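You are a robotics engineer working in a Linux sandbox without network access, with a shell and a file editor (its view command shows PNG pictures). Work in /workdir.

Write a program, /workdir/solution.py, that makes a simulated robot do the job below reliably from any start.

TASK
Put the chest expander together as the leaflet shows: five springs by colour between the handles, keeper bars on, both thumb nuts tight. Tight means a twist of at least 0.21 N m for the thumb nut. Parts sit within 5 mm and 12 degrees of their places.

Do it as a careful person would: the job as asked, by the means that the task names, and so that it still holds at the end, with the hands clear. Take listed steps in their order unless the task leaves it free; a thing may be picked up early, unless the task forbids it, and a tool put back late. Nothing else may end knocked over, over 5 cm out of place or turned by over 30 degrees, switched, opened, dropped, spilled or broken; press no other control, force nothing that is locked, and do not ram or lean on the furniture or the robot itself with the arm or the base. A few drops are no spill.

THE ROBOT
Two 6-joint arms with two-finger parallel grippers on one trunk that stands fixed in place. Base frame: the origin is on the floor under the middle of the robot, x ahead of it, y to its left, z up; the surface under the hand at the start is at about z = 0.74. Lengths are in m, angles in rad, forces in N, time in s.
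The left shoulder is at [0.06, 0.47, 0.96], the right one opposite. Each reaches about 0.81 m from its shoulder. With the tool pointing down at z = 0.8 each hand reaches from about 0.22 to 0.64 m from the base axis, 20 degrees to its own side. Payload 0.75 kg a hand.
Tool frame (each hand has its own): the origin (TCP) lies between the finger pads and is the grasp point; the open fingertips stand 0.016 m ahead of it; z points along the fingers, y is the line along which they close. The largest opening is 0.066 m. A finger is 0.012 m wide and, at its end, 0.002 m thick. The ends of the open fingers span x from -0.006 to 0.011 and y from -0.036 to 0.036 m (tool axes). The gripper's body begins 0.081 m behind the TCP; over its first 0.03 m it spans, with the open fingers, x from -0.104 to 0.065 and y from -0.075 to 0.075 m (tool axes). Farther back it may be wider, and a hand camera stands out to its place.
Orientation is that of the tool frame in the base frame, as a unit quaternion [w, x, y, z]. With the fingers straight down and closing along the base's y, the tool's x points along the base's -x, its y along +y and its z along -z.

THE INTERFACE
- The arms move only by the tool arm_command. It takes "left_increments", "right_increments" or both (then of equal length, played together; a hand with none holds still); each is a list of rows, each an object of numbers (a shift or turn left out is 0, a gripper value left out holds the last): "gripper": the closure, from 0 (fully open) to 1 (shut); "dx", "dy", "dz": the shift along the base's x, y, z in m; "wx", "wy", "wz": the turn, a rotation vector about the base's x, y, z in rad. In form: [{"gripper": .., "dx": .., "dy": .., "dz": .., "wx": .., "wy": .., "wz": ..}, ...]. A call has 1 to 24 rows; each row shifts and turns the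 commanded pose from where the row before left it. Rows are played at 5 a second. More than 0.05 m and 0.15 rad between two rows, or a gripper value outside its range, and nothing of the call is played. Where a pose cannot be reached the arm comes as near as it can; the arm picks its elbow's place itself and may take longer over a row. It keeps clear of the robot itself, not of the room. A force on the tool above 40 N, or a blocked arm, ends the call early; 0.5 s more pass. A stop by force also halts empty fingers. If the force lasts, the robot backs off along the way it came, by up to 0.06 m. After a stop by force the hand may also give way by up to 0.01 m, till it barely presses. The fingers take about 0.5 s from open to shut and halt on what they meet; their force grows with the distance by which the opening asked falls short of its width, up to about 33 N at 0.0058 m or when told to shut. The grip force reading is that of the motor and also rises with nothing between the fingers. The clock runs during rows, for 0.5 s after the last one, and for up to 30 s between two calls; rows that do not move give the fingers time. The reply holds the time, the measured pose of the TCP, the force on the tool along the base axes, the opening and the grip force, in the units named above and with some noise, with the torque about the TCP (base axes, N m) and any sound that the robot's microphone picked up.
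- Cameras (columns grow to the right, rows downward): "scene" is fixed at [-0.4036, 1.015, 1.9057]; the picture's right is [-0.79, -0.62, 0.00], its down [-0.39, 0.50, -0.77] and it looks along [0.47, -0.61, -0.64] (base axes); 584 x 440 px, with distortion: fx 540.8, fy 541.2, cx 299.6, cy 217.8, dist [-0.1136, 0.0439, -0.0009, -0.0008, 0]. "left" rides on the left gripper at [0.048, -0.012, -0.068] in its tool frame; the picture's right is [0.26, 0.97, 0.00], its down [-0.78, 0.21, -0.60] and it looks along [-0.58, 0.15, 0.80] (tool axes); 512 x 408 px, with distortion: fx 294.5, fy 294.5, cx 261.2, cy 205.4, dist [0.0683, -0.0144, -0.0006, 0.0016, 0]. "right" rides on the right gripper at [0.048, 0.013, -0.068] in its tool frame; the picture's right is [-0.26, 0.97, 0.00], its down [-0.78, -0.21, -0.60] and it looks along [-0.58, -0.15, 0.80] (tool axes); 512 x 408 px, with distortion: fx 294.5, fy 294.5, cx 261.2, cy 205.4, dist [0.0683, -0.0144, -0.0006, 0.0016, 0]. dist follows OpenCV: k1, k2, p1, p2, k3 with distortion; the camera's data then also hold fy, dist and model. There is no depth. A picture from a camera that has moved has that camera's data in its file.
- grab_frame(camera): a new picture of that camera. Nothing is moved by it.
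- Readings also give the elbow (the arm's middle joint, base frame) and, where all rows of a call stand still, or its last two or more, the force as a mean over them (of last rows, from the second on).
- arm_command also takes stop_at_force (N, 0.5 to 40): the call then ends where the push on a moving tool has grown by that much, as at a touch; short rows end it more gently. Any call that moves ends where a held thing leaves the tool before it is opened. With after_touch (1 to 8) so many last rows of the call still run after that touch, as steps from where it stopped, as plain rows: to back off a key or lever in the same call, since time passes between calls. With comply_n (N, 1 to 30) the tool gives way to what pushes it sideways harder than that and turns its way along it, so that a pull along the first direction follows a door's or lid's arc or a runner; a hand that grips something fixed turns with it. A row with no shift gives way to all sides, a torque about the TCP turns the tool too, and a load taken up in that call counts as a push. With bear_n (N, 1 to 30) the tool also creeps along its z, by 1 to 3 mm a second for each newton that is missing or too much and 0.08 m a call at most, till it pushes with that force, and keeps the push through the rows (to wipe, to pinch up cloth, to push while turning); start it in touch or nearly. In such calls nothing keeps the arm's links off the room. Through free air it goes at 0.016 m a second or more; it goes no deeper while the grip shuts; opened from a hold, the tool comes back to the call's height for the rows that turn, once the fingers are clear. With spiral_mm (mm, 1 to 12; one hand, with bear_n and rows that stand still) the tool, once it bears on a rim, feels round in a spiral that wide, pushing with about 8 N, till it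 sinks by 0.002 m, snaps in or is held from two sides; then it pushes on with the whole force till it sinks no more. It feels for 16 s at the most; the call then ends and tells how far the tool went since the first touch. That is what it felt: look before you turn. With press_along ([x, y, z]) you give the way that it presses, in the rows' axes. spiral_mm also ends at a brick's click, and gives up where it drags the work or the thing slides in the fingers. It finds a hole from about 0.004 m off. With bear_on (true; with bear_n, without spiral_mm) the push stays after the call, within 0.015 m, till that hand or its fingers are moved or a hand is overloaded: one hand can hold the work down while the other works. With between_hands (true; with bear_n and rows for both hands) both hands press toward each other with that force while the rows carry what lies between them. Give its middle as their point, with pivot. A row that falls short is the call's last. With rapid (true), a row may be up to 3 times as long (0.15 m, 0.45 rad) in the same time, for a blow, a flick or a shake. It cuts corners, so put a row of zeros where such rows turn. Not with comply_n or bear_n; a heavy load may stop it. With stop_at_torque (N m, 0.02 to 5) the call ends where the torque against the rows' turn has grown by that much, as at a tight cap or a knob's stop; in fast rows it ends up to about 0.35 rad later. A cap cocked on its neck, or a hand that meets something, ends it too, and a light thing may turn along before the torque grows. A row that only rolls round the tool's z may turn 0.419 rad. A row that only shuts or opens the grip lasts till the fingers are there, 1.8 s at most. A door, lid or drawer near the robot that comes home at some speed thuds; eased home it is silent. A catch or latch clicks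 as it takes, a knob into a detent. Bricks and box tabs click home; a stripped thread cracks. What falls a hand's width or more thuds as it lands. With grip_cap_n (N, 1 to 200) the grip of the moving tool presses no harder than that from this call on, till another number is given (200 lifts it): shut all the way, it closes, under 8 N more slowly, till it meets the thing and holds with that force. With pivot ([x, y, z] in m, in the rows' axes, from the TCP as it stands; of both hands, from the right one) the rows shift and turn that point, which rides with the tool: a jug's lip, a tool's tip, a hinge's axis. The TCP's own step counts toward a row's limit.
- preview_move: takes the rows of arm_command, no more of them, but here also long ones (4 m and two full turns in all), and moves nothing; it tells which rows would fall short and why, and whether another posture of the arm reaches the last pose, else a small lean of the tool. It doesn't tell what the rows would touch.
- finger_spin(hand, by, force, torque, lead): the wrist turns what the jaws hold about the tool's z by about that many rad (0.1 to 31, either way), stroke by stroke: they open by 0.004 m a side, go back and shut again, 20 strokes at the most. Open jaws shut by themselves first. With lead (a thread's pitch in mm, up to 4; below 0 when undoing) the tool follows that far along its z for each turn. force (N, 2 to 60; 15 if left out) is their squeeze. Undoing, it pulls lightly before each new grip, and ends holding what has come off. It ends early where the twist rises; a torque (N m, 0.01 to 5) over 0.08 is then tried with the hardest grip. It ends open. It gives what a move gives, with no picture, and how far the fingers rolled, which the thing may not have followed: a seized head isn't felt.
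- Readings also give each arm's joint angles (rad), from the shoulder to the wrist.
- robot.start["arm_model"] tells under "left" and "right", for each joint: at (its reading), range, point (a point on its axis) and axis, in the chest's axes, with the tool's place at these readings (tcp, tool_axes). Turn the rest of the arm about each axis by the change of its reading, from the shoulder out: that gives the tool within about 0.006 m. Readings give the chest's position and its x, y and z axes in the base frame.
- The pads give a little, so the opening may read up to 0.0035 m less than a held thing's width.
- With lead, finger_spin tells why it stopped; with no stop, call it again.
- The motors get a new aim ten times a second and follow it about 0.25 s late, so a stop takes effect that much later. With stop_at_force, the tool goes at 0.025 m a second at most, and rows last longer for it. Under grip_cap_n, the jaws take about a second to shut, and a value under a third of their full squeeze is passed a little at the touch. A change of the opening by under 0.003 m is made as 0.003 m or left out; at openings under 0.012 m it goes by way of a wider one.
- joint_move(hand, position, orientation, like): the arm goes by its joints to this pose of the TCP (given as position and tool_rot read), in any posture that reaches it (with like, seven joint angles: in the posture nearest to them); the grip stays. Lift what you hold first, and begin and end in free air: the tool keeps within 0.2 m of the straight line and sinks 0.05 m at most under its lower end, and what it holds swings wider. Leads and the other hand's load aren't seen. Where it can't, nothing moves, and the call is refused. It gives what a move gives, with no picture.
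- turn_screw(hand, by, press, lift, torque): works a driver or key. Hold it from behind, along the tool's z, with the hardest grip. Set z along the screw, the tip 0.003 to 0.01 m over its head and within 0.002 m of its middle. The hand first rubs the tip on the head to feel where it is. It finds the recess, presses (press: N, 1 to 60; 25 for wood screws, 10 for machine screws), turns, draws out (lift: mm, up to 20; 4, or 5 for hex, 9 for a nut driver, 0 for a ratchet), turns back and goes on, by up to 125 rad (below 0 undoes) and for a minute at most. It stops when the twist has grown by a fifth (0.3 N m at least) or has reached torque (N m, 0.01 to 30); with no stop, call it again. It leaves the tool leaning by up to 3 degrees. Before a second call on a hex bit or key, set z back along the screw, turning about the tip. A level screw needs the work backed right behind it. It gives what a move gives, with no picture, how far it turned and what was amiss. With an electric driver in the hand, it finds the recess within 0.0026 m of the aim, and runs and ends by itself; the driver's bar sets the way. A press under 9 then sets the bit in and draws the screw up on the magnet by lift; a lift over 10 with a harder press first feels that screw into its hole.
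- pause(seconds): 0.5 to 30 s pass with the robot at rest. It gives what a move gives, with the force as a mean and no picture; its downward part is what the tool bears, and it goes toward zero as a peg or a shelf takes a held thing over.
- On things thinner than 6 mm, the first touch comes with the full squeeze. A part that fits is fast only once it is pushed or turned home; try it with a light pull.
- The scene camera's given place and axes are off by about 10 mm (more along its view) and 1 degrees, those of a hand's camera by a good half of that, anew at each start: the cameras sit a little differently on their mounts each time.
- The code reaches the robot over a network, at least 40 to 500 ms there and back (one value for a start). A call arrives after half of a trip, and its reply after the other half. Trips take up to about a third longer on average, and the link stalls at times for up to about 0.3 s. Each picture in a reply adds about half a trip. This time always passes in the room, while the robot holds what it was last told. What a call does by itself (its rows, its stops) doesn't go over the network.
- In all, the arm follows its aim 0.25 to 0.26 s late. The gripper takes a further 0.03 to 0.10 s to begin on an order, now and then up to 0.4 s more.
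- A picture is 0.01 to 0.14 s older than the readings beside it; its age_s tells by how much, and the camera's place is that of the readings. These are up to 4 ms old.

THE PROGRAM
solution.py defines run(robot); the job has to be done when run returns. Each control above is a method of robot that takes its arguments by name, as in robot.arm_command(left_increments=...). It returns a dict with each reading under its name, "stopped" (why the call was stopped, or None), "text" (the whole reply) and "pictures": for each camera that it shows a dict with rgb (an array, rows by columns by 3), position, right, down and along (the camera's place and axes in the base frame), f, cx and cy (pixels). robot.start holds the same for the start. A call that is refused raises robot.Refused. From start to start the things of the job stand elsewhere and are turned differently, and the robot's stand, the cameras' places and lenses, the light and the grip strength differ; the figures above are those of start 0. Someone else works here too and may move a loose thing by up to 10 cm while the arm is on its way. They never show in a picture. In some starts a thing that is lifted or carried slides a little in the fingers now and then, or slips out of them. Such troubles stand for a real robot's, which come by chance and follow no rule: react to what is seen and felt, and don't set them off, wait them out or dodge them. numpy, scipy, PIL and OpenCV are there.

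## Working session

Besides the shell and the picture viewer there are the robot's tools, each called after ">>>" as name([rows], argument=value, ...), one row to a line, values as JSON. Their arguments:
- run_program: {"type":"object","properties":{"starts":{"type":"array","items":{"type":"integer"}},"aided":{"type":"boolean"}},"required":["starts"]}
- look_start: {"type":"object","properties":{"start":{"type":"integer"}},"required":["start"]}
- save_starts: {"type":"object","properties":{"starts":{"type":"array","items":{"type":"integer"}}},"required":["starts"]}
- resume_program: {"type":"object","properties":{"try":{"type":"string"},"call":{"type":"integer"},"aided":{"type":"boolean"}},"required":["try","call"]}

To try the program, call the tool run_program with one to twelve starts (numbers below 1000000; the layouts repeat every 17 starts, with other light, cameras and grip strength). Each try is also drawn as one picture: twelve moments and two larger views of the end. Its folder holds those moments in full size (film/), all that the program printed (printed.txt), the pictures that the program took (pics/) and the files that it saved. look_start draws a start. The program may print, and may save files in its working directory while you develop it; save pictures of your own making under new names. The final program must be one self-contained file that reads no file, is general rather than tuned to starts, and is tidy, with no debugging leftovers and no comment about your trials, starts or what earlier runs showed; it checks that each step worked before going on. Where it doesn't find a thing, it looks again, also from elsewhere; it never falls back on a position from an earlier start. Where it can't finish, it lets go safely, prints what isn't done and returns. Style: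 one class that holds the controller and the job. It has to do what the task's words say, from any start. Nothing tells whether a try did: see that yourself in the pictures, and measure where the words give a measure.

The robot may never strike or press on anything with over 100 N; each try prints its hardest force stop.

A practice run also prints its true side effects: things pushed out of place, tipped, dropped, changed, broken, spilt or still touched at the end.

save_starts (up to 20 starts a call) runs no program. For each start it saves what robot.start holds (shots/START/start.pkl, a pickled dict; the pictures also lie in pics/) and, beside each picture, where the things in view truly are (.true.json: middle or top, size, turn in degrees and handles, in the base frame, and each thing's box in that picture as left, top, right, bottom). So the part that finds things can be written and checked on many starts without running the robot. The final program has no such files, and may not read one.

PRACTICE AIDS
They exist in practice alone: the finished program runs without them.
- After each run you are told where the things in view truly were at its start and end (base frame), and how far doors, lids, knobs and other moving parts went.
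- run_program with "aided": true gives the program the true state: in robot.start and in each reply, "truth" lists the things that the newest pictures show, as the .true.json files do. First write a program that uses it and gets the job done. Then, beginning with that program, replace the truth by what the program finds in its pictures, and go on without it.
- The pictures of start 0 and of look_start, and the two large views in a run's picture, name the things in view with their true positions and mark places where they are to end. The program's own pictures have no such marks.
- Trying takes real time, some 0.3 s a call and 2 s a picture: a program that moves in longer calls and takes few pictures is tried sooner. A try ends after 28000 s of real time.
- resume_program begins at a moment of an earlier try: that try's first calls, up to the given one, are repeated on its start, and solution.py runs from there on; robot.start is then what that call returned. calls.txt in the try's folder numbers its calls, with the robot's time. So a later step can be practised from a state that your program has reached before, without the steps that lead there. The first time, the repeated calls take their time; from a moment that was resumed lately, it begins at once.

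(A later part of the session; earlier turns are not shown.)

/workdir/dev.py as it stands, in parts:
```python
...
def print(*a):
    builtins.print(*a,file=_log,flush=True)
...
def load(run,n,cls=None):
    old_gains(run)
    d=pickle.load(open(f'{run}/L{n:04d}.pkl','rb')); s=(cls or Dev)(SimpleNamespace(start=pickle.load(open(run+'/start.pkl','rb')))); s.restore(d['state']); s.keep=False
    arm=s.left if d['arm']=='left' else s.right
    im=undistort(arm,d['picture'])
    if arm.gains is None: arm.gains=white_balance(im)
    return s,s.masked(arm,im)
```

```bash
cd /workdir && cat src/c_motion.py src/d_survey.py src/z_dev.py src/x11.py
```

```text
    # ---------------------------------------------------------------------------------- moving

    def call(self, control, **arguments):
        reply = self.absorb(getattr(self.robot, control)(**arguments))
        for arm in self.arms if reply["stopped"] else ():
            arm.aim, arm.adrift = arm.joints + self.SAG, True
        return reply

    def reach(self, arm, goal, elbow=0.5):
        """The joint readings that put the tool truly at the goal, or None if the arm cannot take that pose well."""
        bearing = -np.arctan2(*(goal[:3, 3] - arm.points[1])[1::-1])
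        seed = np.array([arm.side * bearing, 0, 1.2, 0, 1.4, arm.side * (bearing + yaw_of(goal) + np.pi)])
        joints = solve(arm, frame(-arm.shift) @ goal, seed + arm.offsets)
        if joints is None:
            return None
        joints = joints - arm.offsets
        joints[5] = wrap(joints[5])
        inside = (joints > arm.limits[:, 0] + 0.06).all() and (joints < arm.limits[:, 1] - 0.06).all()
        return joints if inside and joints[2] > elbow and abs(joints[3]) < 1.5 and joints[4] > 0.25 else None

    def move(self, arm, goal, pace=1.0, touch=False):
        target = self.reach(arm, goal, elbow=0.3)
        if target is None:
            raise RuntimeError(f"the {arm.name} hand cannot reach {goal[:3, 3].round(2)}")
        self.drive(arm, target - arm.play * np.exp(-np.abs(target - arm.joints) / 0.03), pace, touch)

    def drive(self, arm, target, pace=1.0, touch=False):
        """Takes the tool along a straight line to these joint readings, aiming past each joint's friction."""
        start = arm.joints
        begin, end = chain(arm, start)[0], chain(arm, target)[0]
        span = max(np.linalg.norm(end[:3, 3] - begin[:3, 3]) / 0.04, np.abs(target - start).max() / 0.11)
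        count = int(np.ceil(1.5 * span / pace + 1e-6))
        rows, before, aim = [], start, chain(arm, arm.aim)[0]
        for share in 0.5 - 0.5 * np.cos(np.pi * np.arange(1, count + 1) / count):
            joints = start + share * (target - start)
            on_line = frame((begin + share * (end - begin))[:3, 3], chain(arm, joints)[0][:3, :3])
            straight = solve(arm, on_line, joints)
            joints = straight if straight is not None and straight[2] > 0.3 else joints
            sense = np.sign(joints - before) * (np.abs(joints - start) > 0.001)
            before, arm.aim = joints, joints + arm.bias + arm.band * sense
            rows += self.rows(aim, chain(arm, arm.aim)[0])
            aim = chain(arm, arm.aim)[0]
        for first in range(0, len(rows), 24):
            stopped = self.call("arm_command", **{arm.name + "_increments": rows[first:first + 24]})["stopped"]
            if stopped:
                raise RuntimeError(stopped)
        if not touch:
            error, far = target - arm.joints, np.abs(target - start).max() > 0.1
            arm.bias = arm.bias + error * (0.9 if far else 0.3)
            arm.band = np.clip(arm.band + error * sense * (0.03 if far else 0.15), 0.5 * self.BAND, 1.6 * self.BAND)

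    @staticmethod
    def rows(begin, end):
        change = np.r_[end[:3, 3] - begin[:3, 3], twist(end @ inverse(begin))[3:]]
        count = int(max(np.linalg.norm(change[:3]) / 0.049, np.linalg.norm(change[3:]) / 0.148)) + 1
        return [dict(zip(("dx", "dy", "dz", "wx", "wy", "wz"), map(float, change / count))) for _ in range(count)]

    def miss(self, arm, goal, points=((0, 0, 0.012),)):
        """How far these points of the tool are from where the goal would put them."""
        return carry(self.tool(arm), points) - carry(goal, points)

    def nudge(self, arm, goal, points=((0, 0, 0.012),), touch=False, pace=1.0):
        """A small correction. A heavy joint takes part only if it gains more than its sticking costs."""
        tool, twists = self.tool(arm), self.tool_rates(arm)[:, arm.at_offsets]
        weights = np.array([1, 1, 0.5]) / np.sqrt(len(points))
        rates = np.vstack([(twists[:3] + np.cross(twists[3:].T, point).T) * weights[:, None]
                           for point in carry(tool, points)] + [0.04 * twists[3:]])
        gap = np.r_[(-self.miss(arm, goal, points) * weights).ravel(), 0.04 * twist(goal @ inverse(tool))[3:]]
        options = []
        for heavy in itertools.product((0, 1), repeat=3):
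            used = np.array(heavy + (1, 1, 1))
            change = np.linalg.lstsq(rates * used, gap, rcond=None)[0]
            cost = np.square(gap - rates @ change).sum() + np.square(rates * used * 0.0025).sum()
            options.append((cost, heavy, change))
        self.drive(arm, arm.joints + min(options)[2], pace, touch)

    def settle(self, arm, goal, within, points=((0, 0, 0.012),), height=0.0015, tries=10):
        """Corrects the pose until the points are close enough to their places, or the tool proves to be held up."""
        bias, held_up = arm.bias, 0
        for _ in range(tries):
            miss = self.miss(arm, goal, points)
            if np.linalg.norm(miss[:, :2], axis=1).max() < within and abs(miss[:, 2].mean()) < height:
                return True
            held_up = held_up + 1 if miss[:, 2].mean() > height else 0
            if held_up > 3:
                break
            self.nudge(arm, goal, points)
        arm.bias = bias
        return False

    def roll(self, arm, angle, rate=0.4, still=0, **options):
        """Turns the wrist alone, clockwise as seen from above. Tells why it was stopped, if it was."""
        count = min(int(abs(angle) / rate) + 1, 24)
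        row = dict(zip(("wx", "wy", "wz"), map(float, -arm.side * chain(arm, arm.aim)[1][3:, 5] * angle / count)))
        arm.aim = arm.aim - (0, 0, 0, 0, 0, arm.side * angle)
        rows = [row] * count + [{"dx": 0.0}] * still
        return self.call("arm_command", **{arm.name + "_increments": rows}, **options)["stopped"]

    @staticmethod
    def wound(arm):
        """How far the wrist stands anticlockwise of the middle of its range."""
        return arm.side * arm.joints[5]

    def relax(self, arm):
        """Takes back any push, so that the tool stays where it is when the fingers open."""
        self.drive(arm, arm.joints, touch=True)

    def grip(self, arm, width, **options):
        closure, arm.shut = float(np.clip(1 - width / self.OPEN, 0, 1)), width == 0
        self.call("arm_command", **{arm.name + "_increments": [{"gripper": closure}]}, **options)

    def look(self, arm, *wanted):
        """Takes a picture at rest and learns from it. Tells whether the first wanted part was made out."""
        self.view = self.masked(arm, self.picture(arm))
        return self.study(self.view, wanted)

    def viewpoint(self, arm, spot, distance, yaw=np.pi, tilts=(0, 0.25, 0.5)):
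        """A tool pose within reach from which the camera has the spot above the middle of its picture."""
        for tilt, swing in itertools.product(tilts, (0, 0.4, -0.4, 0.8, -0.8)):
            pose = downward((0, 0, 0), yaw + swing, tilt)
            pose = frame(spot - carry(pose @ arm.mount, distance * np.array([0, -0.28, 0.96]))) @ pose
            if self.reach(arm, pose) is not None:
                return pose
        return None

    def aloft(self, arm, pose):
        """The pose at a height that clears everything on the table, drawn in if the arm cannot reach so far.
        A spring goes higher, since it may swing down in the fingers."""
        pose = raised(pose, max(self.CLEAR + 0.05 * (arm.part in self.springs) - pose[2, 3], 0))
        inward = (arm.points[1] - pose[:3, 3]) * (1, 1, 0)
        options = (frame(share * inward) @ pose for share in (0, 0.02, 0.04, 0.08))
        return next((option for option in options if self.reach(arm, option, 0.35) is not None), pose)

    def travel(self, arm, goal, pace=1.0):
        """Goes to a pose, by way of a safe height unless it is near."""
        here = self.tool(arm)
        if np.linalg.norm((goal - here)[:2, 3]) > 0.03 or np.linalg.norm(twist(inverse(here) @ goal)[3:]) > 0.3:
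            self.make_room(arm, goal)
            self.rise(arm)
            above = self.aloft(arm, goal)
            if above[2, 3] > goal[2, 3] + 0.01:
                self.move(arm, above, pace)
        self.move(arm, goal, pace)

    def make_room(self, arm, goal):
        """Sends the other hand to its side if it is in the way."""
        other = self.other(arm)
        gaps = np.linspace(self.tool(arm)[:2, 3], goal[:2, 3], 9) - self.tool(other)[:2, 3]
        if np.linalg.norm(gaps, axis=1).min() < 0.235 or (arm.side * gaps[:, 1]).min() < 0.12:
            self.rest(other)

    def release(self, arm):
        """Opens the fingers round a nut on its stud or a handle on the table."""
        self.relax(arm)
        for handle in self.handles:
            if handle.holder is arm:
                self.hand_over(handle, None)
                self.shake([handle], 0.003)
                self.rests(handle, TABLE)
        self.grip(arm, 0.048, grip_cap_n=200)

    def rise(self, arm):
        if arm.shut and not arm.part:
            self.release(arm)
        above = self.aloft(arm, self.tool(arm))
        if above[2, 3] > self.tool(arm)[2, 3] + 0.01:
            self.move(arm, above, pace=0.5)

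    def rest(self, arm):
        """Takes a hand to its side. An arm whose aim is no longer well known is given a new one there."""
        self.rise(arm)
        self.move(arm, downward((0.36, arm.side * 0.45, 1.0), np.pi))
        if arm.adrift:
            pose = chain(arm, arm.joints + self.SAG)[0]
            arm.aim, arm.bias, arm.adrift = arm.joints + self.SAG, self.SAG, False
            self.call("joint_move", hand=arm.name, position=pose[:3, 3].tolist(), like=self.reply[arm.name + "_joint angles"],
                      orientation=np.roll(Rotation.from_matrix(pose[:3, :3]).as_quat(), 1).tolist())

    # ---------------------------------------------------------------------------- the overview

    def calibrate(self, arm):
        """Shows a camera its own fingers before several backgrounds."""
        images = []
        for swing, y in ((0, 0.35), (0.8, 0.35), (-0.8, 0.3), (0, 0.15), (0.8, 0.45), (-0.4, 0.5), (1.4, 0.25)):
            if not arm.calibrated:
                self.travel(arm, downward((0.36, arm.side * y, 1.05), np.pi + arm.side * swing))
                images.append(self.picture(arm))
                if len(images) > 2:
                    self.find_fingers(arm, images)
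        if not arm.calibrated:
            raise RuntimeError(f"the {arm.name} camera does not show its fingers")

    def survey(self):
        """Finds all parts, calibrates both arms on them and maps the bare table."""
        views = []

        def look_from(arm, pose, parts):
            if pose is not None:
                self.travel(arm, pose)
                self.look(arm, *parts)
                views.append((arm, arm.joints, SimpleNamespace(image=self.view.image, valid=self.view.valid, lens=arm.lens)))

        lots = self.handles + self.keepers + self.nuts, self.springs
        for arm, board, parts in zip(self.arms, self.boards, lots):
            self.calibrate(arm)
            for x, y, z in itertools.product((0.33, 0.42, 0.25), (0.35, 0.25, 0.45), (1.08, 1.0)):
                if board.pose is None:
                    look_from(arm, downward((x, arm.side * y, z), np.pi), [board])
            if board.pose is None:
                raise RuntimeError(f"the {board.name} is not to be seen")
            for x, y, distance, swing in ((0, 0, 0.38, 0), (-0.04, 0.05, 0.3, 0.5), (0.02, 0, 0.3, -0.5),
                                          (-0.05, -0.17, 0.36, 0), (-0.1, -0.3, 0.42, -0.2)):
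                spot = board.pose[:3, 3] + (x, arm.side * y, 0)
                shared = self.handles if arm is self.right and y < -0.1 else []
                look_from(arm, self.viewpoint(arm, spot, distance, np.pi + arm.side * swing), [board] + parts + shared)
        for part in self.parts:
            if part.pose is None:
                self.find(part)
        self.map_table(views)

    def relate(self, handle):
        """Takes one picture of a handle together with the spring board, which ties the two arms' views together."""
        pose = self.viewpoint(self.right, 0.55 * handle.pose[:3, 3] + 0.45 * self.boards[1].pose[:3, 3], 0.42)
        if pose is not None:
            self.travel(self.right, pose)
            self.look(self.right, handle, self.boards[1])

    def find(self, part, afresh=False):
        """Seeks a part, first about where it was last seen, then over both halves of the table.
        A new place counts once two pictures agree on it."""
        spots = [] if part.pose is None else [np.r_[part.pose[:2, 3], TABLE]] * 2
        if afresh:
            self.forget(part, None)
        middle = (self.boards[0].pose[:3, 3] + self.boards[1].pose[:3, 3]) / 2
        side = -1 if part in self.springs else 1
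        spots += [middle + (x, half * y, 0) for half in (side, -side) for y in (0.33, 0.13, 0.48) for x in (-0.07, 0.08)]
        sightings = []
        for k, spot in enumerate(spots):
            for distance, swing in ((0.3, 0.35), (0.24, -0.45)):
                arm = min(self.arms, key=lambda arm: self.distance(arm, spot[:2]))
                pose = self.viewpoint(arm, spot, distance, np.pi - swing * (-1) ** k)
                if pose is None:
                    break
                self.travel(arm, pose)
                if part.pose is not None and self.look(arm, part):
                    return
                self.forget(part, None)
                if not self.look(arm, part):
                    break
                spot = part.pose[:3, 3]
                if any(np.linalg.norm(spot - seen) < 0.012 for seen in sightings):
                    return
                sightings.append(spot)
                self.forget(part, None)
        raise RuntimeError(f"a {part.name} is not to be seen")

    @staticmethod
    def footprint(parts, poses=None, margin=0.0):
        """The cells of the map that these parts cover."""
        cells = np.zeros(MAP_SIZE[::-1], np.uint8)
        for part, pose in zip(parts, poses or [part.pose for part in parts]):
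            (x0, y0, _), (x1, y1, _) = part.model.low - margin, part.model.high + margin
            corners = carry(pose, [(x0, y0, 0), (x1, y0, 0), (x1, y1, 0), (x0, y1, 0)])[:, :2]
            cv2.fillConvexPoly(cells, np.rint((corners - MAP_CORNER) / MAP_PITCH).astype(np.int32), 1)
        return cells > 0

    def map_table(self, views):
        """Marks the cells that have the table's own colour, or that only a part or a board covers."""
        covered = self.footprint(self.parts, margin=0.012)
        around = self.footprint(self.boards, margin=0.05) & ~covered
        votes = np.zeros(covered.shape)
        for arm, joints, view in views:
            camera = frame(arm.shift) @ chain(arm, joints + arm.offsets)[0] @ arm.mount
            view.image = cv2.GaussianBlur(view.image, (0, 0), 1.2)
            image, valid = from_above(view, camera, TABLE, MAP_CORNER, MAP_SIZE, MAP_PITCH)
            if (valid & around).sum() > 200:
                ratio = np.log(image.clip(5) / np.median(image[valid & around], axis=0))
                alike = (np.ptp(ratio, axis=2) < 0.17) & (np.abs(ratio.mean(2) + 0.05) < 0.45)
                votes += valid * np.where(alike, 1.5, -1)
        bare = cv2.morphologyEx((votes > 0).astype(np.uint8), cv2.MORPH_OPEN, np.ones((3, 3)))
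        count, labels = cv2.connectedComponents(bare)
        bare = np.isin(labels, [k for k in range(1, count) if (labels[around] == k).sum() > 50])
        hull = np.zeros(bare.shape, np.uint8)
        cv2.fillConvexPoly(hull, cv2.convexHull(np.argwhere(bare | self.footprint(self.boards))[:, ::-1].astype(np.int32)), 1)
        self.table = cv2.morphologyEx((bare | covered).astype(np.uint8), cv2.MORPH_CLOSE, np.ones((5, 5))) & hull > 0



import pickle, time, traceback, builtins
_log=open('log.txt','w') if __name__!='dev' else None
def print(*a):
    builtins.print(*a,file=_log,flush=True)
T0=time.time()
np.set_printoptions(suppress=True, linewidth=220)
def overlay(job,view,scale=1):
    im=cv2.resize(np.clip(view.image,0,255).astype(np.uint8),None,fx=scale,fy=scale,interpolation=cv2.INTER_CUBIC)
    job.stage(view)
    for p in job.parts:
        if p.pose is None: continue
        T=inverse(job.camera(view.arm))@job.place(p); ch=outline(p.model,inverse(T)[:3,3]); P=carry(T,p.model.points[ch]); P=P[job.in_sight(view,P,view.things)]
        for u in project(view,P): im[min(int((u[1]+.5)*scale),im.shape[0]-1),min(int((u[0]+.5)*scale),im.shape[1]-1)]=(0,255,0) if id(p) in view.fits else (255,0,255)
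    return im
def mm(x): return (np.asarray(x)*1e3).round(1)
def six(T): t=twist(T); return np.r_[t[:3]*1e3,np.degrees(t[3:])].round(1)
OLD_GAINS={}
def undistort(arm,picture): return cv2.remap(picture["rgb"].astype(np.float32), *arm.grid, cv2.INTER_CUBIC, None, cv2.BORDER_REPLICATE)
class Dev(Expander):
    calls=0; looks=0; moves=None; keep=True
    def __init__(s,robot):
        super().__init__(robot); s._models=[p.model for p in s.parts]+[s.barred]+s.attitudes[1:]+[s.bars[1]]
    def state(s):
        d={k:v for k,v in s.__dict__.items() if k not in('robot','view','moves','reply','_models','keep','undone','start0','limit','attitudes','bars')}
        import io
        f=io.BytesIO(); p=pickle.Pickler(f); big={id(q):('model',i) for i,q in enumerate(s._models)}; big.update({id(a.grid):('grid',i) for i,a in enumerate(s.arms)})
        p.persistent_id=lambda o: big.get(id(o)); p.dump(d); return f.getvalue()
    def restore(s,b):
        import io
        u=pickle.Unpickler(io.BytesIO(b)); u.persistent_load=lambda k: s._models[k[1]] if k[0]=='model' else s.arms[k[1]].grid
        s.__dict__.update(u.load())
        for a in s.arms:
            if not hasattr(a,'gains'): a.gains=OLD_GAINS.get(a.name)
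    def call(s,control,**a):
        s.calls+=1; r=super().call(control,**a)
        if s.moves is None: s.moves=[]
        s.moves.append(dict(call=s.calls,control=control,stopped=r['stopped'],**{a.name:dict(q=a.joints,aim=a.aim,bias=a.bias,F=r[a.name+'_contact_force'],M=r[a.name+'_moment'],part=bool(a.part)) for a in s.arms}))
        if r['stopped']: print('  STOP',s.calls,r['stopped'][:200])
        if 'sound' in r['text'].lower() or 'heard' in r['text'].lower(): print('  SOUND',s.calls,[l for l in r['text'].split('\n') if 'sound' in l.lower() or 'heard' in l.lower()])
        return r
    def drive(s,arm,target,*a,**k):
        q0=arm.joints; ok=super().drive(arm,target,*a,**k)
        if s.moves is None: s.moves=[]
        s.moves.append(dict(h=arm.name,q0=q0,q=arm.joints,aim=arm.aim,target=target,a=a,bias=arm.bias,band=arm.band,k=k,F=s.reply[arm.name+'_contact_force']))
        return ok
    def picture(s,arm):
        s.call("pause", seconds=0.5); picture=s.robot.grab_frame(camera=arm.name)["pictures"][arm.name]
        s.calls+=1; s.looks+=1
        if s.keep: pickle.dump(dict(state=s.state(),arm=arm.name,picture=picture),open(f'L{s.calls:04d}.pkl','wb'))
        return undistort(arm,picture)
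    def study(s,v,wanted=()):
        ok=super().study(v,wanted)
        print(f'   L{s.calls}',v.arm.name[0],'ok' if ok else 'FAIL',' '.join(f"{'*' if p in wanted else ''}{p.name[:2]}"+(f"{v.fits[id(p)].support*100:.0f}/{getattr(v.fits[id(p)],'level','n')}/{getattr(v.fits[id(p)],'surprise',0):.0f}" if id(p) in v.fits else '--') for p in s.parts if id(p) in v.fits or p in wanted))
        cv2.imwrite(f'L{s.calls:04d}.jpg',overlay(s,v)[...,::-1],[1,92]); return ok
    def report(s,what,part,*a): print(s.calls,what,part.name,*a)
    limit=7000
    def next_step(s,failures):
        if time.time()-T0>s.limit: raise TimeoutError('dev limit')
        s.mark(str(s.calls)); finish(s); print('STEP',s.lap()); super().next_step(failures)
    def plan(s):
        super().plan(); print('site',six(s.site)); cv2.imwrite('map.png',draw_map(s)[...,::-1])
    def tq(s,arm): return round(-float(chain(arm,arm.joints)[0][:3,2]@s.reply[arm.name+'_moment']),3)
    def lap(s): return f"t {s.reply['clock']:.0f} wall {time.time()-T0:.0f}"
    def mark(s,name):
        pickle.dump(dict(state=s.state(),start={k:v for k,v in s.start0.items() if k!='truth'}),open(f'M_{name}.pkl','wb')); print('MARK',name,s.calls,'t',s.reply['clock'])
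def begin(robot,resume=None,cls=None):
    cls=cls or Dev
    if resume:
        old_gains(resume.rsplit('/',1)[0]); d=pickle.load(open(resume,'rb')); job=cls(SimpleNamespace(start=d['start'])); job.restore(d['state']); job.robot=robot; job.start0=d['start']
        job.call('pause',seconds=0.5)
    else:
        job=cls(robot); job.start0=robot.start; pickle.dump(robot.start,open('start.pkl','wb'))
    return job
def finish(job): pickle.dump(job.moves,open('moves.pkl','wb'))

def draw_map(s,extra=()):
    im=np.zeros(s.table.shape+(3,),np.uint8); im[s.table]=(120,120,120); im[s.footprint(s.boards)]=(200,180,130); im[s.footprint([p for p in s.parts if p not in s.boards and not p.holder])]=(255,60,60)
    for e in extra: im[e]=(60,200,255)
    for a in s.arms: cv2.circle(im,tuple(np.rint((a.points[1][:2]-MAP_CORNER)/MAP_PITCH).astype(int)),int(0.595/MAP_PITCH),(0,255,0),1)
    return im.transpose(1,0,2)[::-1,::-1]
def old_gains(run):
    import glob
    OLD_GAINS.clear()
    for f in sorted(glob.glob(run+'/L*.pkl'))[:14]:
        d=pickle.load(open(f,'rb'))
        if d['arm'] not in OLD_GAINS: OLD_GAINS[d['arm']]=white_balance(d['picture']['rgb'].astype(np.float32))
def load(run,n,cls=None):
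    old_gains(run)
    d=pickle.load(open(f'{run}/L{n:04d}.pkl','rb')); s=(cls or Dev)(SimpleNamespace(start=pickle.load(open(run+'/start.pkl','rb')))); s.restore(d['state']); s.keep=False
    arm=s.left if d['arm']=='left' else s.right
    im=undistort(arm,d['picture'])
    if arm.gains is None: arm.gains=white_balance(im)
    return s,s.masked(arm,im)
def run(robot):
    t=robot.start['clock']; R='/workdir/runs/'
    if t<1: s=begin(robot)
    else:
        f={0:'028_start231/M_671.pkl',1:'028_start227/L0429.pkl'}[int(t<700)]
        d=pickle.load(open(R+f,'rb')); start=d.get('start') or pickle.load(open(R+f.split('/')[0]+'/start.pkl','rb'))
        s=Dev(SimpleNamespace(start=start)); s.restore(d['state']); s.robot=robot; s.start0=start; s.call('pause',seconds=0.5)
        pickle.dump(start,open('start.pkl','wb')); s.limit=time.time()-T0+260
        for spring in s.springs:
            if spring.holder: s.check_hold(spring.holder)
    try: s.work()
    except Exception: traceback.print_exc()
    s.mark('end'); finish(s); builtins.print('UNDONE',[u[0] for u in s.undone],s.lap())
```

```bash
cd /workdir && cat t11.py; python3 t11.py runs/031_start231 668 698; head -c 3000 runs/031_start231/log.txt; ls runs/031_start231 | head -50
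```

```text
import pickle,numpy as np,sys
from dev import *
run=sys.argv[1]; a,b=map(int,sys.argv[2:4])
d=pickle.load(open(run+'/M_end.pkl','rb')); s=Dev(SimpleNamespace(start=d['start'])); s.restore(d['state'])
m=pickle.load(open(run+'/moves.pkl','rb'))
import builtins
def pos(arm,q):
    arm.joints=q; T=s.tool(arm); return np.r_[T[:3,3]*1e3,np.degrees(yaw_of(T))].round(0).astype(int)
for r in m:
    if 'call' in r and a<=r['call']<=b:
        o=[]
        for arm in s.arms:
            e=r[arm.name]; o+= [pos(arm,e['q']),np.rint((e['aim']-e['q'])*1e3).astype(int),np.rint(e['F']).astype(int)]
        builtins.print(r['call'],r['control'][:3],'S' if r['stopped'] else ' ',*o)
builtins.print([mm(a.bias) for a in s.arms],[mm(a.band) for a in s.arms])
672 pau   [407 209 852 179] [-229   60 -123    4   39 -702] [ 9 -5 -4] [399 -90 872 -90] [  0 -12  -6   0  -6   0] [ 2  2 -1]
673 arm   [444 254 860 163] [ -468   467  -820    -6   328 -1644] [-9  4  0] [399 -90 872 -90] [  0 -12  -6   0  -6   0] [ 2  3 -2]
674 arm   [549 364 853 123] [-170  255 -476    2  172 -648] [-13   2  -1] [399 -90 873 -90] [  0 -10  -6  -2  -6   0] [ 1  2 -1]
675 arm   [584 453 800  98] [-143  388 -766   17  323 -628] [-15  -1   2] [399 -90 873 -90] [  0 -10  -6  -2  -6   0] [1 2 0]
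676 pau   [585 453 799  98] [-143  386 -764   17  323 -628] [-15  -1   1] [399 -90 873 -90] [  0 -10  -6  -2  -6   0] [ 1  1 -1]
678 arm   [595 442 771  95] [-135  495 -998   22  451 -628] [-16   2   2] [399 -90 873 -90] [  0 -10  -6  -2  -6   0] [2 2 0]
679 arm   [595 443 770  95] [ -142   598 -1210    15   569  -615] [16 -3 -2] [399 -91 873 -90] [  2 -10  -6  -2  -6   0] [0 2 0]
680 arm   [583 444 769  96] [ -142   729 -1482    20   705  -621] [15  0 -3] [399 -91 873 -90] [  2 -10  -6  -2  -8   0] [2 2 0]
681 arm   [563 444 770  95] [ -142   917 -1864    24   896  -629] [15  0 -4] [399 -91 873 -90] [  2 -10  -6  -2  -8   0] [ 1  2 -1]
682 arm   [522 441 770  96] [ -156  1194 -2425    28  1176  -645] [12  0 -5] [399 -91 874 -90] [ 2 -8 -6 -2 -8  0] [ 1  2 -1]
683 arm   [439 442 772  93] [ -186  1627 -3287    32  1609  -646] [10  0 -6] [399 -91 874 -90] [ 2 -8 -6 -2 -8  0] [ 0  1 -2]
684 arm   [272 433 770  96] [ -328  2305 -4625    91  2277  -852] [ 6  0 -6] [399 -91 874 -90] [ 2 -8 -6 -2 -8  2] [1 1 0]
685 arm   [244 454 770  90] [ -572  2931 -5834   220  2872 -1141] [ 6 -3 -6] [399 -91 874 -90] [ 2 -8 -6 -2 -8  2] [ 2  2 -1]
686 arm   [244 453 770  91] [ -638  3560 -7043   291  3471 -1205] [ 6  2 -7] [399 -91 874 -90] [ 2 -8 -6 -2 -8  2] [ 2  1 -1]
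687 arm   [244 450 773  90] [ -748  4205 -8246   374  4041 -1315] [ 5  2 -7] [399 -91 874 -90] [ 2 -8 -6 -2 -8  2] [ 1  0 -1]
688 arm   [273 396 829 100] [-1188  4959 -9187   521  4107 -1982] [-6  2  0] [399 -91 874 -90] [ 2 -8 -6 -2 -8  2] [ 1  2 -1]
689 arm   [273 396 829 100] [-1188  4959 -9185   520  4105 -1982] [-7  1  0] [399 -91 874 -90] [ 2 -8 -6 -2 -8  2] [1 1 0]
690 arm S [682 499 908 106] [  0 -12  -6   0  -6   0] [-25  -1  11] [399 -91 874 -90] [  0 -12  -6   0  -6   0] [3 3 1]
691 arm S [680 499 913 106] [  0 -12  -6   0  -6   0] [ 8  0 -5] [399 -91 874 -90] [  0 -12  -6   0  -6   0] [5 4 0]
692 arm   [665 574 953  89] [ 119 -783  804  -64   99 1197] [ 0  1 -7] [399 -91 874 -90] [  0 -12  -6   0  -6   0] [-2 -2 -1]
693 arm   [668 575 974  90] [ 119 -727  759  -64  141 1189] [4 2 0] [399 -91 874 -90] [  0 -12  -6   0  -6   0] [-2 -2  0]
694 joi   [669 575 976  90] [  0  21 -65  -3  32   0] [-11  -3  -1] [399 -91 874 -90] [  0 -12  -6   0  -6   0] [-1 -1  0]
695 arm S [663 574 945  90] [  0 -12  -6   0  -6   0] [18  4  0] [400 -93 877 -90] [  0 -12  -6   0  -6   0] [-8 -7  1]
696 arm   [ 361  452 1025  179] [-21 -18  70  40 -82 -14] [10  2  2] [400 -93 876 -90] [ -1 -14  -4   0  -6   0] [-5 -4  1]
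697 arm   [ 360  452 1025  180] [-21 -14  67  40 -82 -24] [10  0  2] [400 -93 876 -90] [ -1 -14  -4   0  -6   0] [-4 -4  1]
698 joi   [ 360  452 1025  180] [  0 -12  -6   0  -6   0] [0 0 0] [401 -92 877 -90] [ -1 -14  -2   0  -6   0] [-4 -4  1]
[array([ -0.2, -18.8,  -6. ,  -1.7,  -0.3,  -0.5]), array([  3.9, -17.6,  -5.9,   0.7,  -3.3,   5.4])] [array([ 7. , 11.4, 12.1,  1.5,  1.7,  4.8]), array([ 4.5, 10.1,  8.4,  1.5,  2.8,  4.5])]
MARK 672 672 t 860.0
STEP t 860 wall 5
   L677 l ok *ke90/0/2
677 held keeper bar 19.0 [ 0.6 -0.2  1.8 -0.3 -0.   0. ]
688 laid keeper bar [-360.5   -8.2   59.2    6.8    3.8    5.2] [-6.4, 1.6, -0.1]
  SOUND 689 ['heard: thud']
  STOP 690 stopped in row 10 (left hand): the force on the tool passed its limit at 40 N (the readings are from after the stop); the commanded pose is now the measured one
Trouble: stopped in row 10 (left hand): the force on the tool passed its limit at 40 N (the readings are from after the stop); the commanded pose is now the measured one
MARK 690 690 t 901.9
STEP t 902 wall 43
  STOP 691 stopped in row 1 (left hand): the force on the tool passed its limit at 40 N (the readings are from after the stop); the commanded pose is now the measured one
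  STOP 695 stopped in row 2 (left hand): the force on the tool passed its limit at 40 N (the readings are from after the stop); the commanded pose is now the measured one
Trouble: stopped in row 2 (left hand): the force on the tool passed its limit at 40 N (the readings are from after the stop); the commanded pose is now the measured one
MARK 695 695 t 908.3
STEP t 908 wall 47
Next: the left keeper bar
   L704 l ok *ha72/0/0 *ha89/0/1 *re79/0/0 *bl82/0/0 *bl77/0/1 *ye90/0/0 *ye82/0/1
   L708 r ok *ha87/0/1 *ha68/0/0 *re81/0/1 *bl80/0/0 *bl73/0/1 *ye88/0/0 *ye82/0/0
708 inspected keeper bar [np.True_, np.True_, np.True_, np.True_, np.True_]
   L711 l FAIL *ke--
Trouble: it is not where it was
MARK 711 711 t 940.3
STEP t 940 wall 66
   L714 l FAIL pa100/0/1 *ke--
   L716 l FAIL pa100/0/3 *ke--
   L719 l FAIL pa94/0/1 *ke--
   L722 l FAIL pa96/0/1 *ke--
   L725 l FAIL pa99/0/1 *ke--
   L728 l FAIL pa100/0/1 ha90/0/2 re89/0/2 bl90/0/1 bl80/0/1 ye87/0/1 ye85/0/1 *ke--
   L731 l FAIL pa100/0/1 ha82/0/1 *ke--
   L734 l FAIL pa94/0/1 *ke--
   L737 l FAIL pa100/0/1 *ke--
   L741 r ok da96/0/3 ha91/0/1 *ke88/n/0
   L744 r FAIL ha87/0/1 *ke--
   L747 r FAIL da97/0/2 *ke--
   L750 r FAIL da91/0/2 ha85/0/4 re87/0/1 bl84/0/0 bl76/0/0 ye89/0/1 *ke--
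   L753 r FAIL *ke--
   L756 r FAIL da86/0/3 *ke-- ke90/1/3
   L759 r FAIL da90/0/2 *ke-- ke99/0/2 th92/1/3
Trouble: a keeper bar is not to be seen
MARK 759 759 t 1023.5
STEP t 1024 wall 126
   L762 l FAIL pa96/0/1 *ke--
   L765 l FAIL pa99/0/1 *ke--
   L768 l FAIL pa100/0/1 ha91/0/2 re86/0/2 bl85/0/1 bl82/0/1 ye87/0/1 ye83/0/0 *ke--
   L771 l FAIL pa100/0/1 ha85/0/1 *ke--
   L774 l FAIL pa95/0/1 *ke--
   L777 l FAIL pa100/0/0 *ke--
   L780 r ok da95/0/4 ha91/0/1 *ke88/n/0
   L783 r FAIL ha86/0/1 *ke--
   L786 r FAIL da97/0/2 *ke--
   L789 r FAIL da94/0/2 ha86/0/3 re87/0/2 bl87/0/1 bl83/0/1 ye92/0/0 *ke--
   L792 r FAIL *ke--
   L795 r FAIL da85/0/2 *ke-- ke90/0/1
   L798 r FAIL da89/0/2 *ke-- ke100/0/1 th96/0/1
Trouble: a keeper bar is not to be seen
MARK 798 798 t 1091.4
STEP t 1091 wall 175
   L801 l FAIL pa96/0/0 *ke--
   L804 l FAIL pa100/0/1 *ke--
   L807 l FAIL pa100/0/1 ha91/0/2 re86/0/2 bl91/0/1 bl75/0/0 ye86/0/1 ye83/0/0 *ke--
   L810 l FAL0677.jpg
L0677.pkl
L0704.jpg
L0704.pkl
L0708.jpg
L0708.pkl
L0711.jpg
L0711.pkl
L0714.jpg
L0714.pkl
L0716.jpg
L0716.pkl
L0719.jpg
L0719.pkl
L0722.jpg
L0722.pkl
L0725.jpg
L0725.pkl
L0728.jpg
L0728.pkl
L0731.jpg
L0731.pkl
L0734.jpg
L0734.pkl
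L0737.jpg
L0737.pkl
L0741.jpg
L0741.pkl
L0744.jpg
L0744.pkl
L0747.jpg
L0747.pkl
L0750.jpg
L0750.pkl
L0753.jpg
L0753.pkl
L0756.jpg
L0756.pkl
L0759.jpg
L0759.pkl
L0762.jpg
L0762.pkl
L0765.jpg
L0765.pkl
L0768.jpg
L0768.pkl
L0771.jpg
L0771.pkl
L0774.jpg
L0774.pkl
```

```bash
cd /workdir && sed -n 660,692p runs/028_start231/calls.txt | cut -c1-200; python3 t11.py runs/028_start231 664 690; grep -n "MARK" runs/028_start231/log.txt | sed -n 10,22p; cat > t49.py <<'E'
import pickle,glob,numpy as np,sys
np.set_printoptions(suppress=True,linewidth=200)
for r in sorted(glob.glob('runs/%s_*'%sys.argv[1])):
    m=pickle.load(open(r+'/moves.pkl','rb'))
    d=np.array([[np.abs(e[h]['aim']-e[h]['q']) for h in('left','right')] for e in m if 'call' in e]).reshape(-1,6)
    e=np.array([np.abs(e['target']-e['q']) for e in m if 'h' in e and not (e['a'][1:2] and e['a'][1]) ])
    print(r,(d.max(0)*1e3).round(),(e.max(0)*1e3).round())
E
python3 t49.py 028
```

```text
660 839.4 s arm_command
661 840.1 s arm_command
662 840.9 s arm_command
663 841.7 s arm_command
664 842.5 s arm_command
665 843.3 s arm_command
666 844.1 s arm_command
667 845.1 s arm_command
668 846.5 s arm_command
669 847.9 s arm_command
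670 853.3 s arm_command
671 855.5 s arm_command
672 856.7 s arm_command
673 859.3 s arm_command
674 860.1 s joint_move
675 864.5 s arm_command
676 865.3 s joint_move
677 867.3 s arm_command
678 868.4 s pause
679 868.4 s grab_frame
680 869.9 s pause
681 870.0 s grab_frame
682 873.3 s arm_command
683 874.4 s pause
684 874.5 s grab_frame
685 878.7 s arm_command
686 879.7 s pause
687 879.8 s grab_frame
688 884.2 s arm_command
689 885.3 s pause
690 885.4 s grab_frame
691 887.7 s arm_command
692 888.8 s pause
664 arm   [631 440 768  95] [  3 -23 -18  -4  14  -3] [14 -1 -1] [398 -93 869 -90] [ -7 -31  -4   7  -1  -9] [ 2  3 -2]
665 arm   [628 440 768  95] [  3 -21 -19  -5   3   1] [-11   0   0] [398 -93 869 -90] [ -7 -31  -4   7  -1  -9] [ 3  3 -2]
666 arm   [629 440 768  95] [  3 -21 -18  -5   1   1] [-7  1  1] [398 -93 869 -90] [ -7 -31  -4   7  -1  -9] [ 1  4 -2]
667 arm   [630 441 768  95] [  3 -21 -17  -3   4   1] [-3  1  0] [398 -93 869 -90] [ -7 -31  -4   7  -1  -9] [ 1  3 -2]
668 arm   [629 441 798  95] [  3 -47 -14   1  -1   1] [ 0  0 -5] [398 -93 870 -90] [ -7 -30  -4   7  -1  -9] [ 2  1 -3]
669 arm   [629 441 838  95] [  3 -42 -22  -1   8   0] [ 0  0 -6] [398 -93 870 -90] [ -7 -30  -4   7  -1  -9] [ 1  2 -3]
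670 arm   [519 323 846 137] [ 348 -185  238    1  -91 1089] [13 -4 -4] [398 -93 870 -90] [ -7 -30  -4   7  -1  -9] [ 2  2 -1]
671 arm S [478 282 850 152] [  0 -12  -6   0  -6   0] [-1  0  0] [399 -93 871 -90] [  0 -12  -6   0  -6   0] [4 3 0]
672 arm   [479 282 850 152] [  0 -12  -6   0  -4   0] [2 0 1] [399 -93 871 -90] [  0 -12  -6   0  -6   0] [3 3 0]
673 arm   [ 362  449 1013  180] [ -3 -20   9   1 -12   4] [ 7 -3  1] [399 -93 871 -90] [  0 -12  -6   0  -6   0] [-1 -1 -1]
674 joi   [ 362  449 1014  180] [ 0 -8 -6  0 -6 -2] [1 0 2] [399 -93 871 -90] [  0 -12  -6   0  -6   0] [-2 -2  0]
675 arm   [ 361  449 1013  180] [  0 -10  -8   0  -6  -2] [1 0 1] [ 357 -449 1008 -180] [ -7 -12 -10  -4 -10   2] [ 0 -1 -4]
676 joi   [ 361  449 1013  180] [  0 -10  -8   0  -6  -2] [0 0 1] [ 357 -449 1008 -180] [  0 -12  -6   0  -3  -1] [2 0 0]
677 arm   [421 289 945 160] [ -3 -10 -15   4   2 -17] [-10   5  -2] [ 357 -449 1008 -180] [  0 -12  -6   0  -3  -1] [3 0 0]
678 pau   [422 289 944 160] [ -3 -14 -12   4   2 -17] [-9  5 -2] [ 357 -449 1008 -180] [  0 -12  -6   0  -3  -1] [3 0 0]
680 pau   [423 288 945 160] [ -3 -14 -10   4   2 -17] [-8  4 -1] [ 357 -449 1008 -180] [  0 -12  -6   0  -3  -1] [ 2  0 -1]
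682 arm   [ 428  259  950 -160] [  8  -7 -18   1  -1  10] [-9  7 -2] [ 357 -449 1008 -180] [  0 -12  -7   2  -3  -1] [2 0 0]
683 pau   [ 428  259  951 -160] [  8  -7 -16   1  -2  10] [-9  5 -2] [ 357 -449 1008 -180] [  0 -12  -7   2  -3  -1] [ 2 -1 -1]
685 arm   [396 416 955 160] [ -7 -23   0   2  -3  -8] [10 -2  0] [ 357 -449 1008 -180] [  0 -11  -7   2  -3  -1] [ 2 -1 -1]
686 pau   [395 416 955 160] [ -7 -21  -2   2  -3  -8] [10 -2  0] [ 357 -449 1008 -180] [  0 -11  -7   2  -3  -1] [1 0 0]
688 arm   [634 284 922 160] [  8 -13  -9   0  -8   8] [-19   6  -2] [ 357 -449 1008 -180] [ -2 -11  -7   2  -4  -1] [ 2 -1  0]
689 pau   [635 284 921 160] [  8 -15  -8   0  -8   8] [-19   6  -3] [ 357 -449 1008 -180] [ -2 -11  -7   2  -4  -1] [2 0 1]
[array([  0.4,  -5.6, -10.9,   2.2,   2.3,   0.9]), array([  0.1, -12.6,  -5.9,   0.6,  -3.2,  -0.2])] [array([6.2, 9.7, 6.4, 2.6, 1. , 4.7]), array([ 4.6, 12.7,  6.8,  1.6,  1.4,  3.5])]
123:MARK 345 345 t 442.8
134:MARK 378 378 t 485.3
164:MARK 436 436 t 552.5
190:MARK 482 482 t 607.1
198:MARK 497 497 t 626.7
226:MARK 558 558 t 710.3
252:MARK 600 600 t 762.1
280:MARK 646 646 t 820.2
291:MARK 671 671 t 855.5
299:MARK 687 687 t 879.7
306:MARK 696 696 t 894.5
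310:MARK 696 696 t 894.5
314:MARK 696 696 t 894.5
runs/028_start221 [ 313.  190.  390.  142.  179. 1188.] [ 8. 29. 18. 11. 19. 16.]
runs/028_start223 [ 342.  295.  570.  313.  278. 2392.] [10. 29. 27. 60. 20. 62.]
runs/028_start224 [ 346.  193.  396.  139.  180. 1225.] [ 8. 18. 19. 20. 16. 26.]
runs/028_start225 [ 426.  319.  544.  327.  259. 1896.] [12. 34. 32. 15. 18. 21.]
runs/028_start227 [ 302.  270.  514.  270.  228. 2307.] [10. 31. 39. 16. 24. 15.]
runs/028_start229 [ 398.  362.  653.  314.  293. 2508.] [ 8. 23. 30. 24. 18. 24.]
runs/028_start230 [ 337.  181.  381.   75.  171. 1188.] [ 9. 23. 18.  9. 19. 24.]
runs/028_start231 [ 348.  354.  685.  304.  273. 1089.] [10. 31. 31. 15. 18. 18.]
runs/028_start232 [ 326.  167.  344.  162.  184. 1570.] [ 8. 27. 29. 21. 17. 23.]
runs/028_start233 [ 243.  184.  376.   60.  168. 1183.] [ 7. 22. 18. 10. 15. 18.]
runs/028_start235 [ 403.  257.  508.  278.  225. 1771.] [ 9. 24. 15. 12. 15. 20.]
runs/028_start236 [ 448.  348.  631.  368.  268. 1979.] [10. 21. 27. 19. 25. 29.]
```

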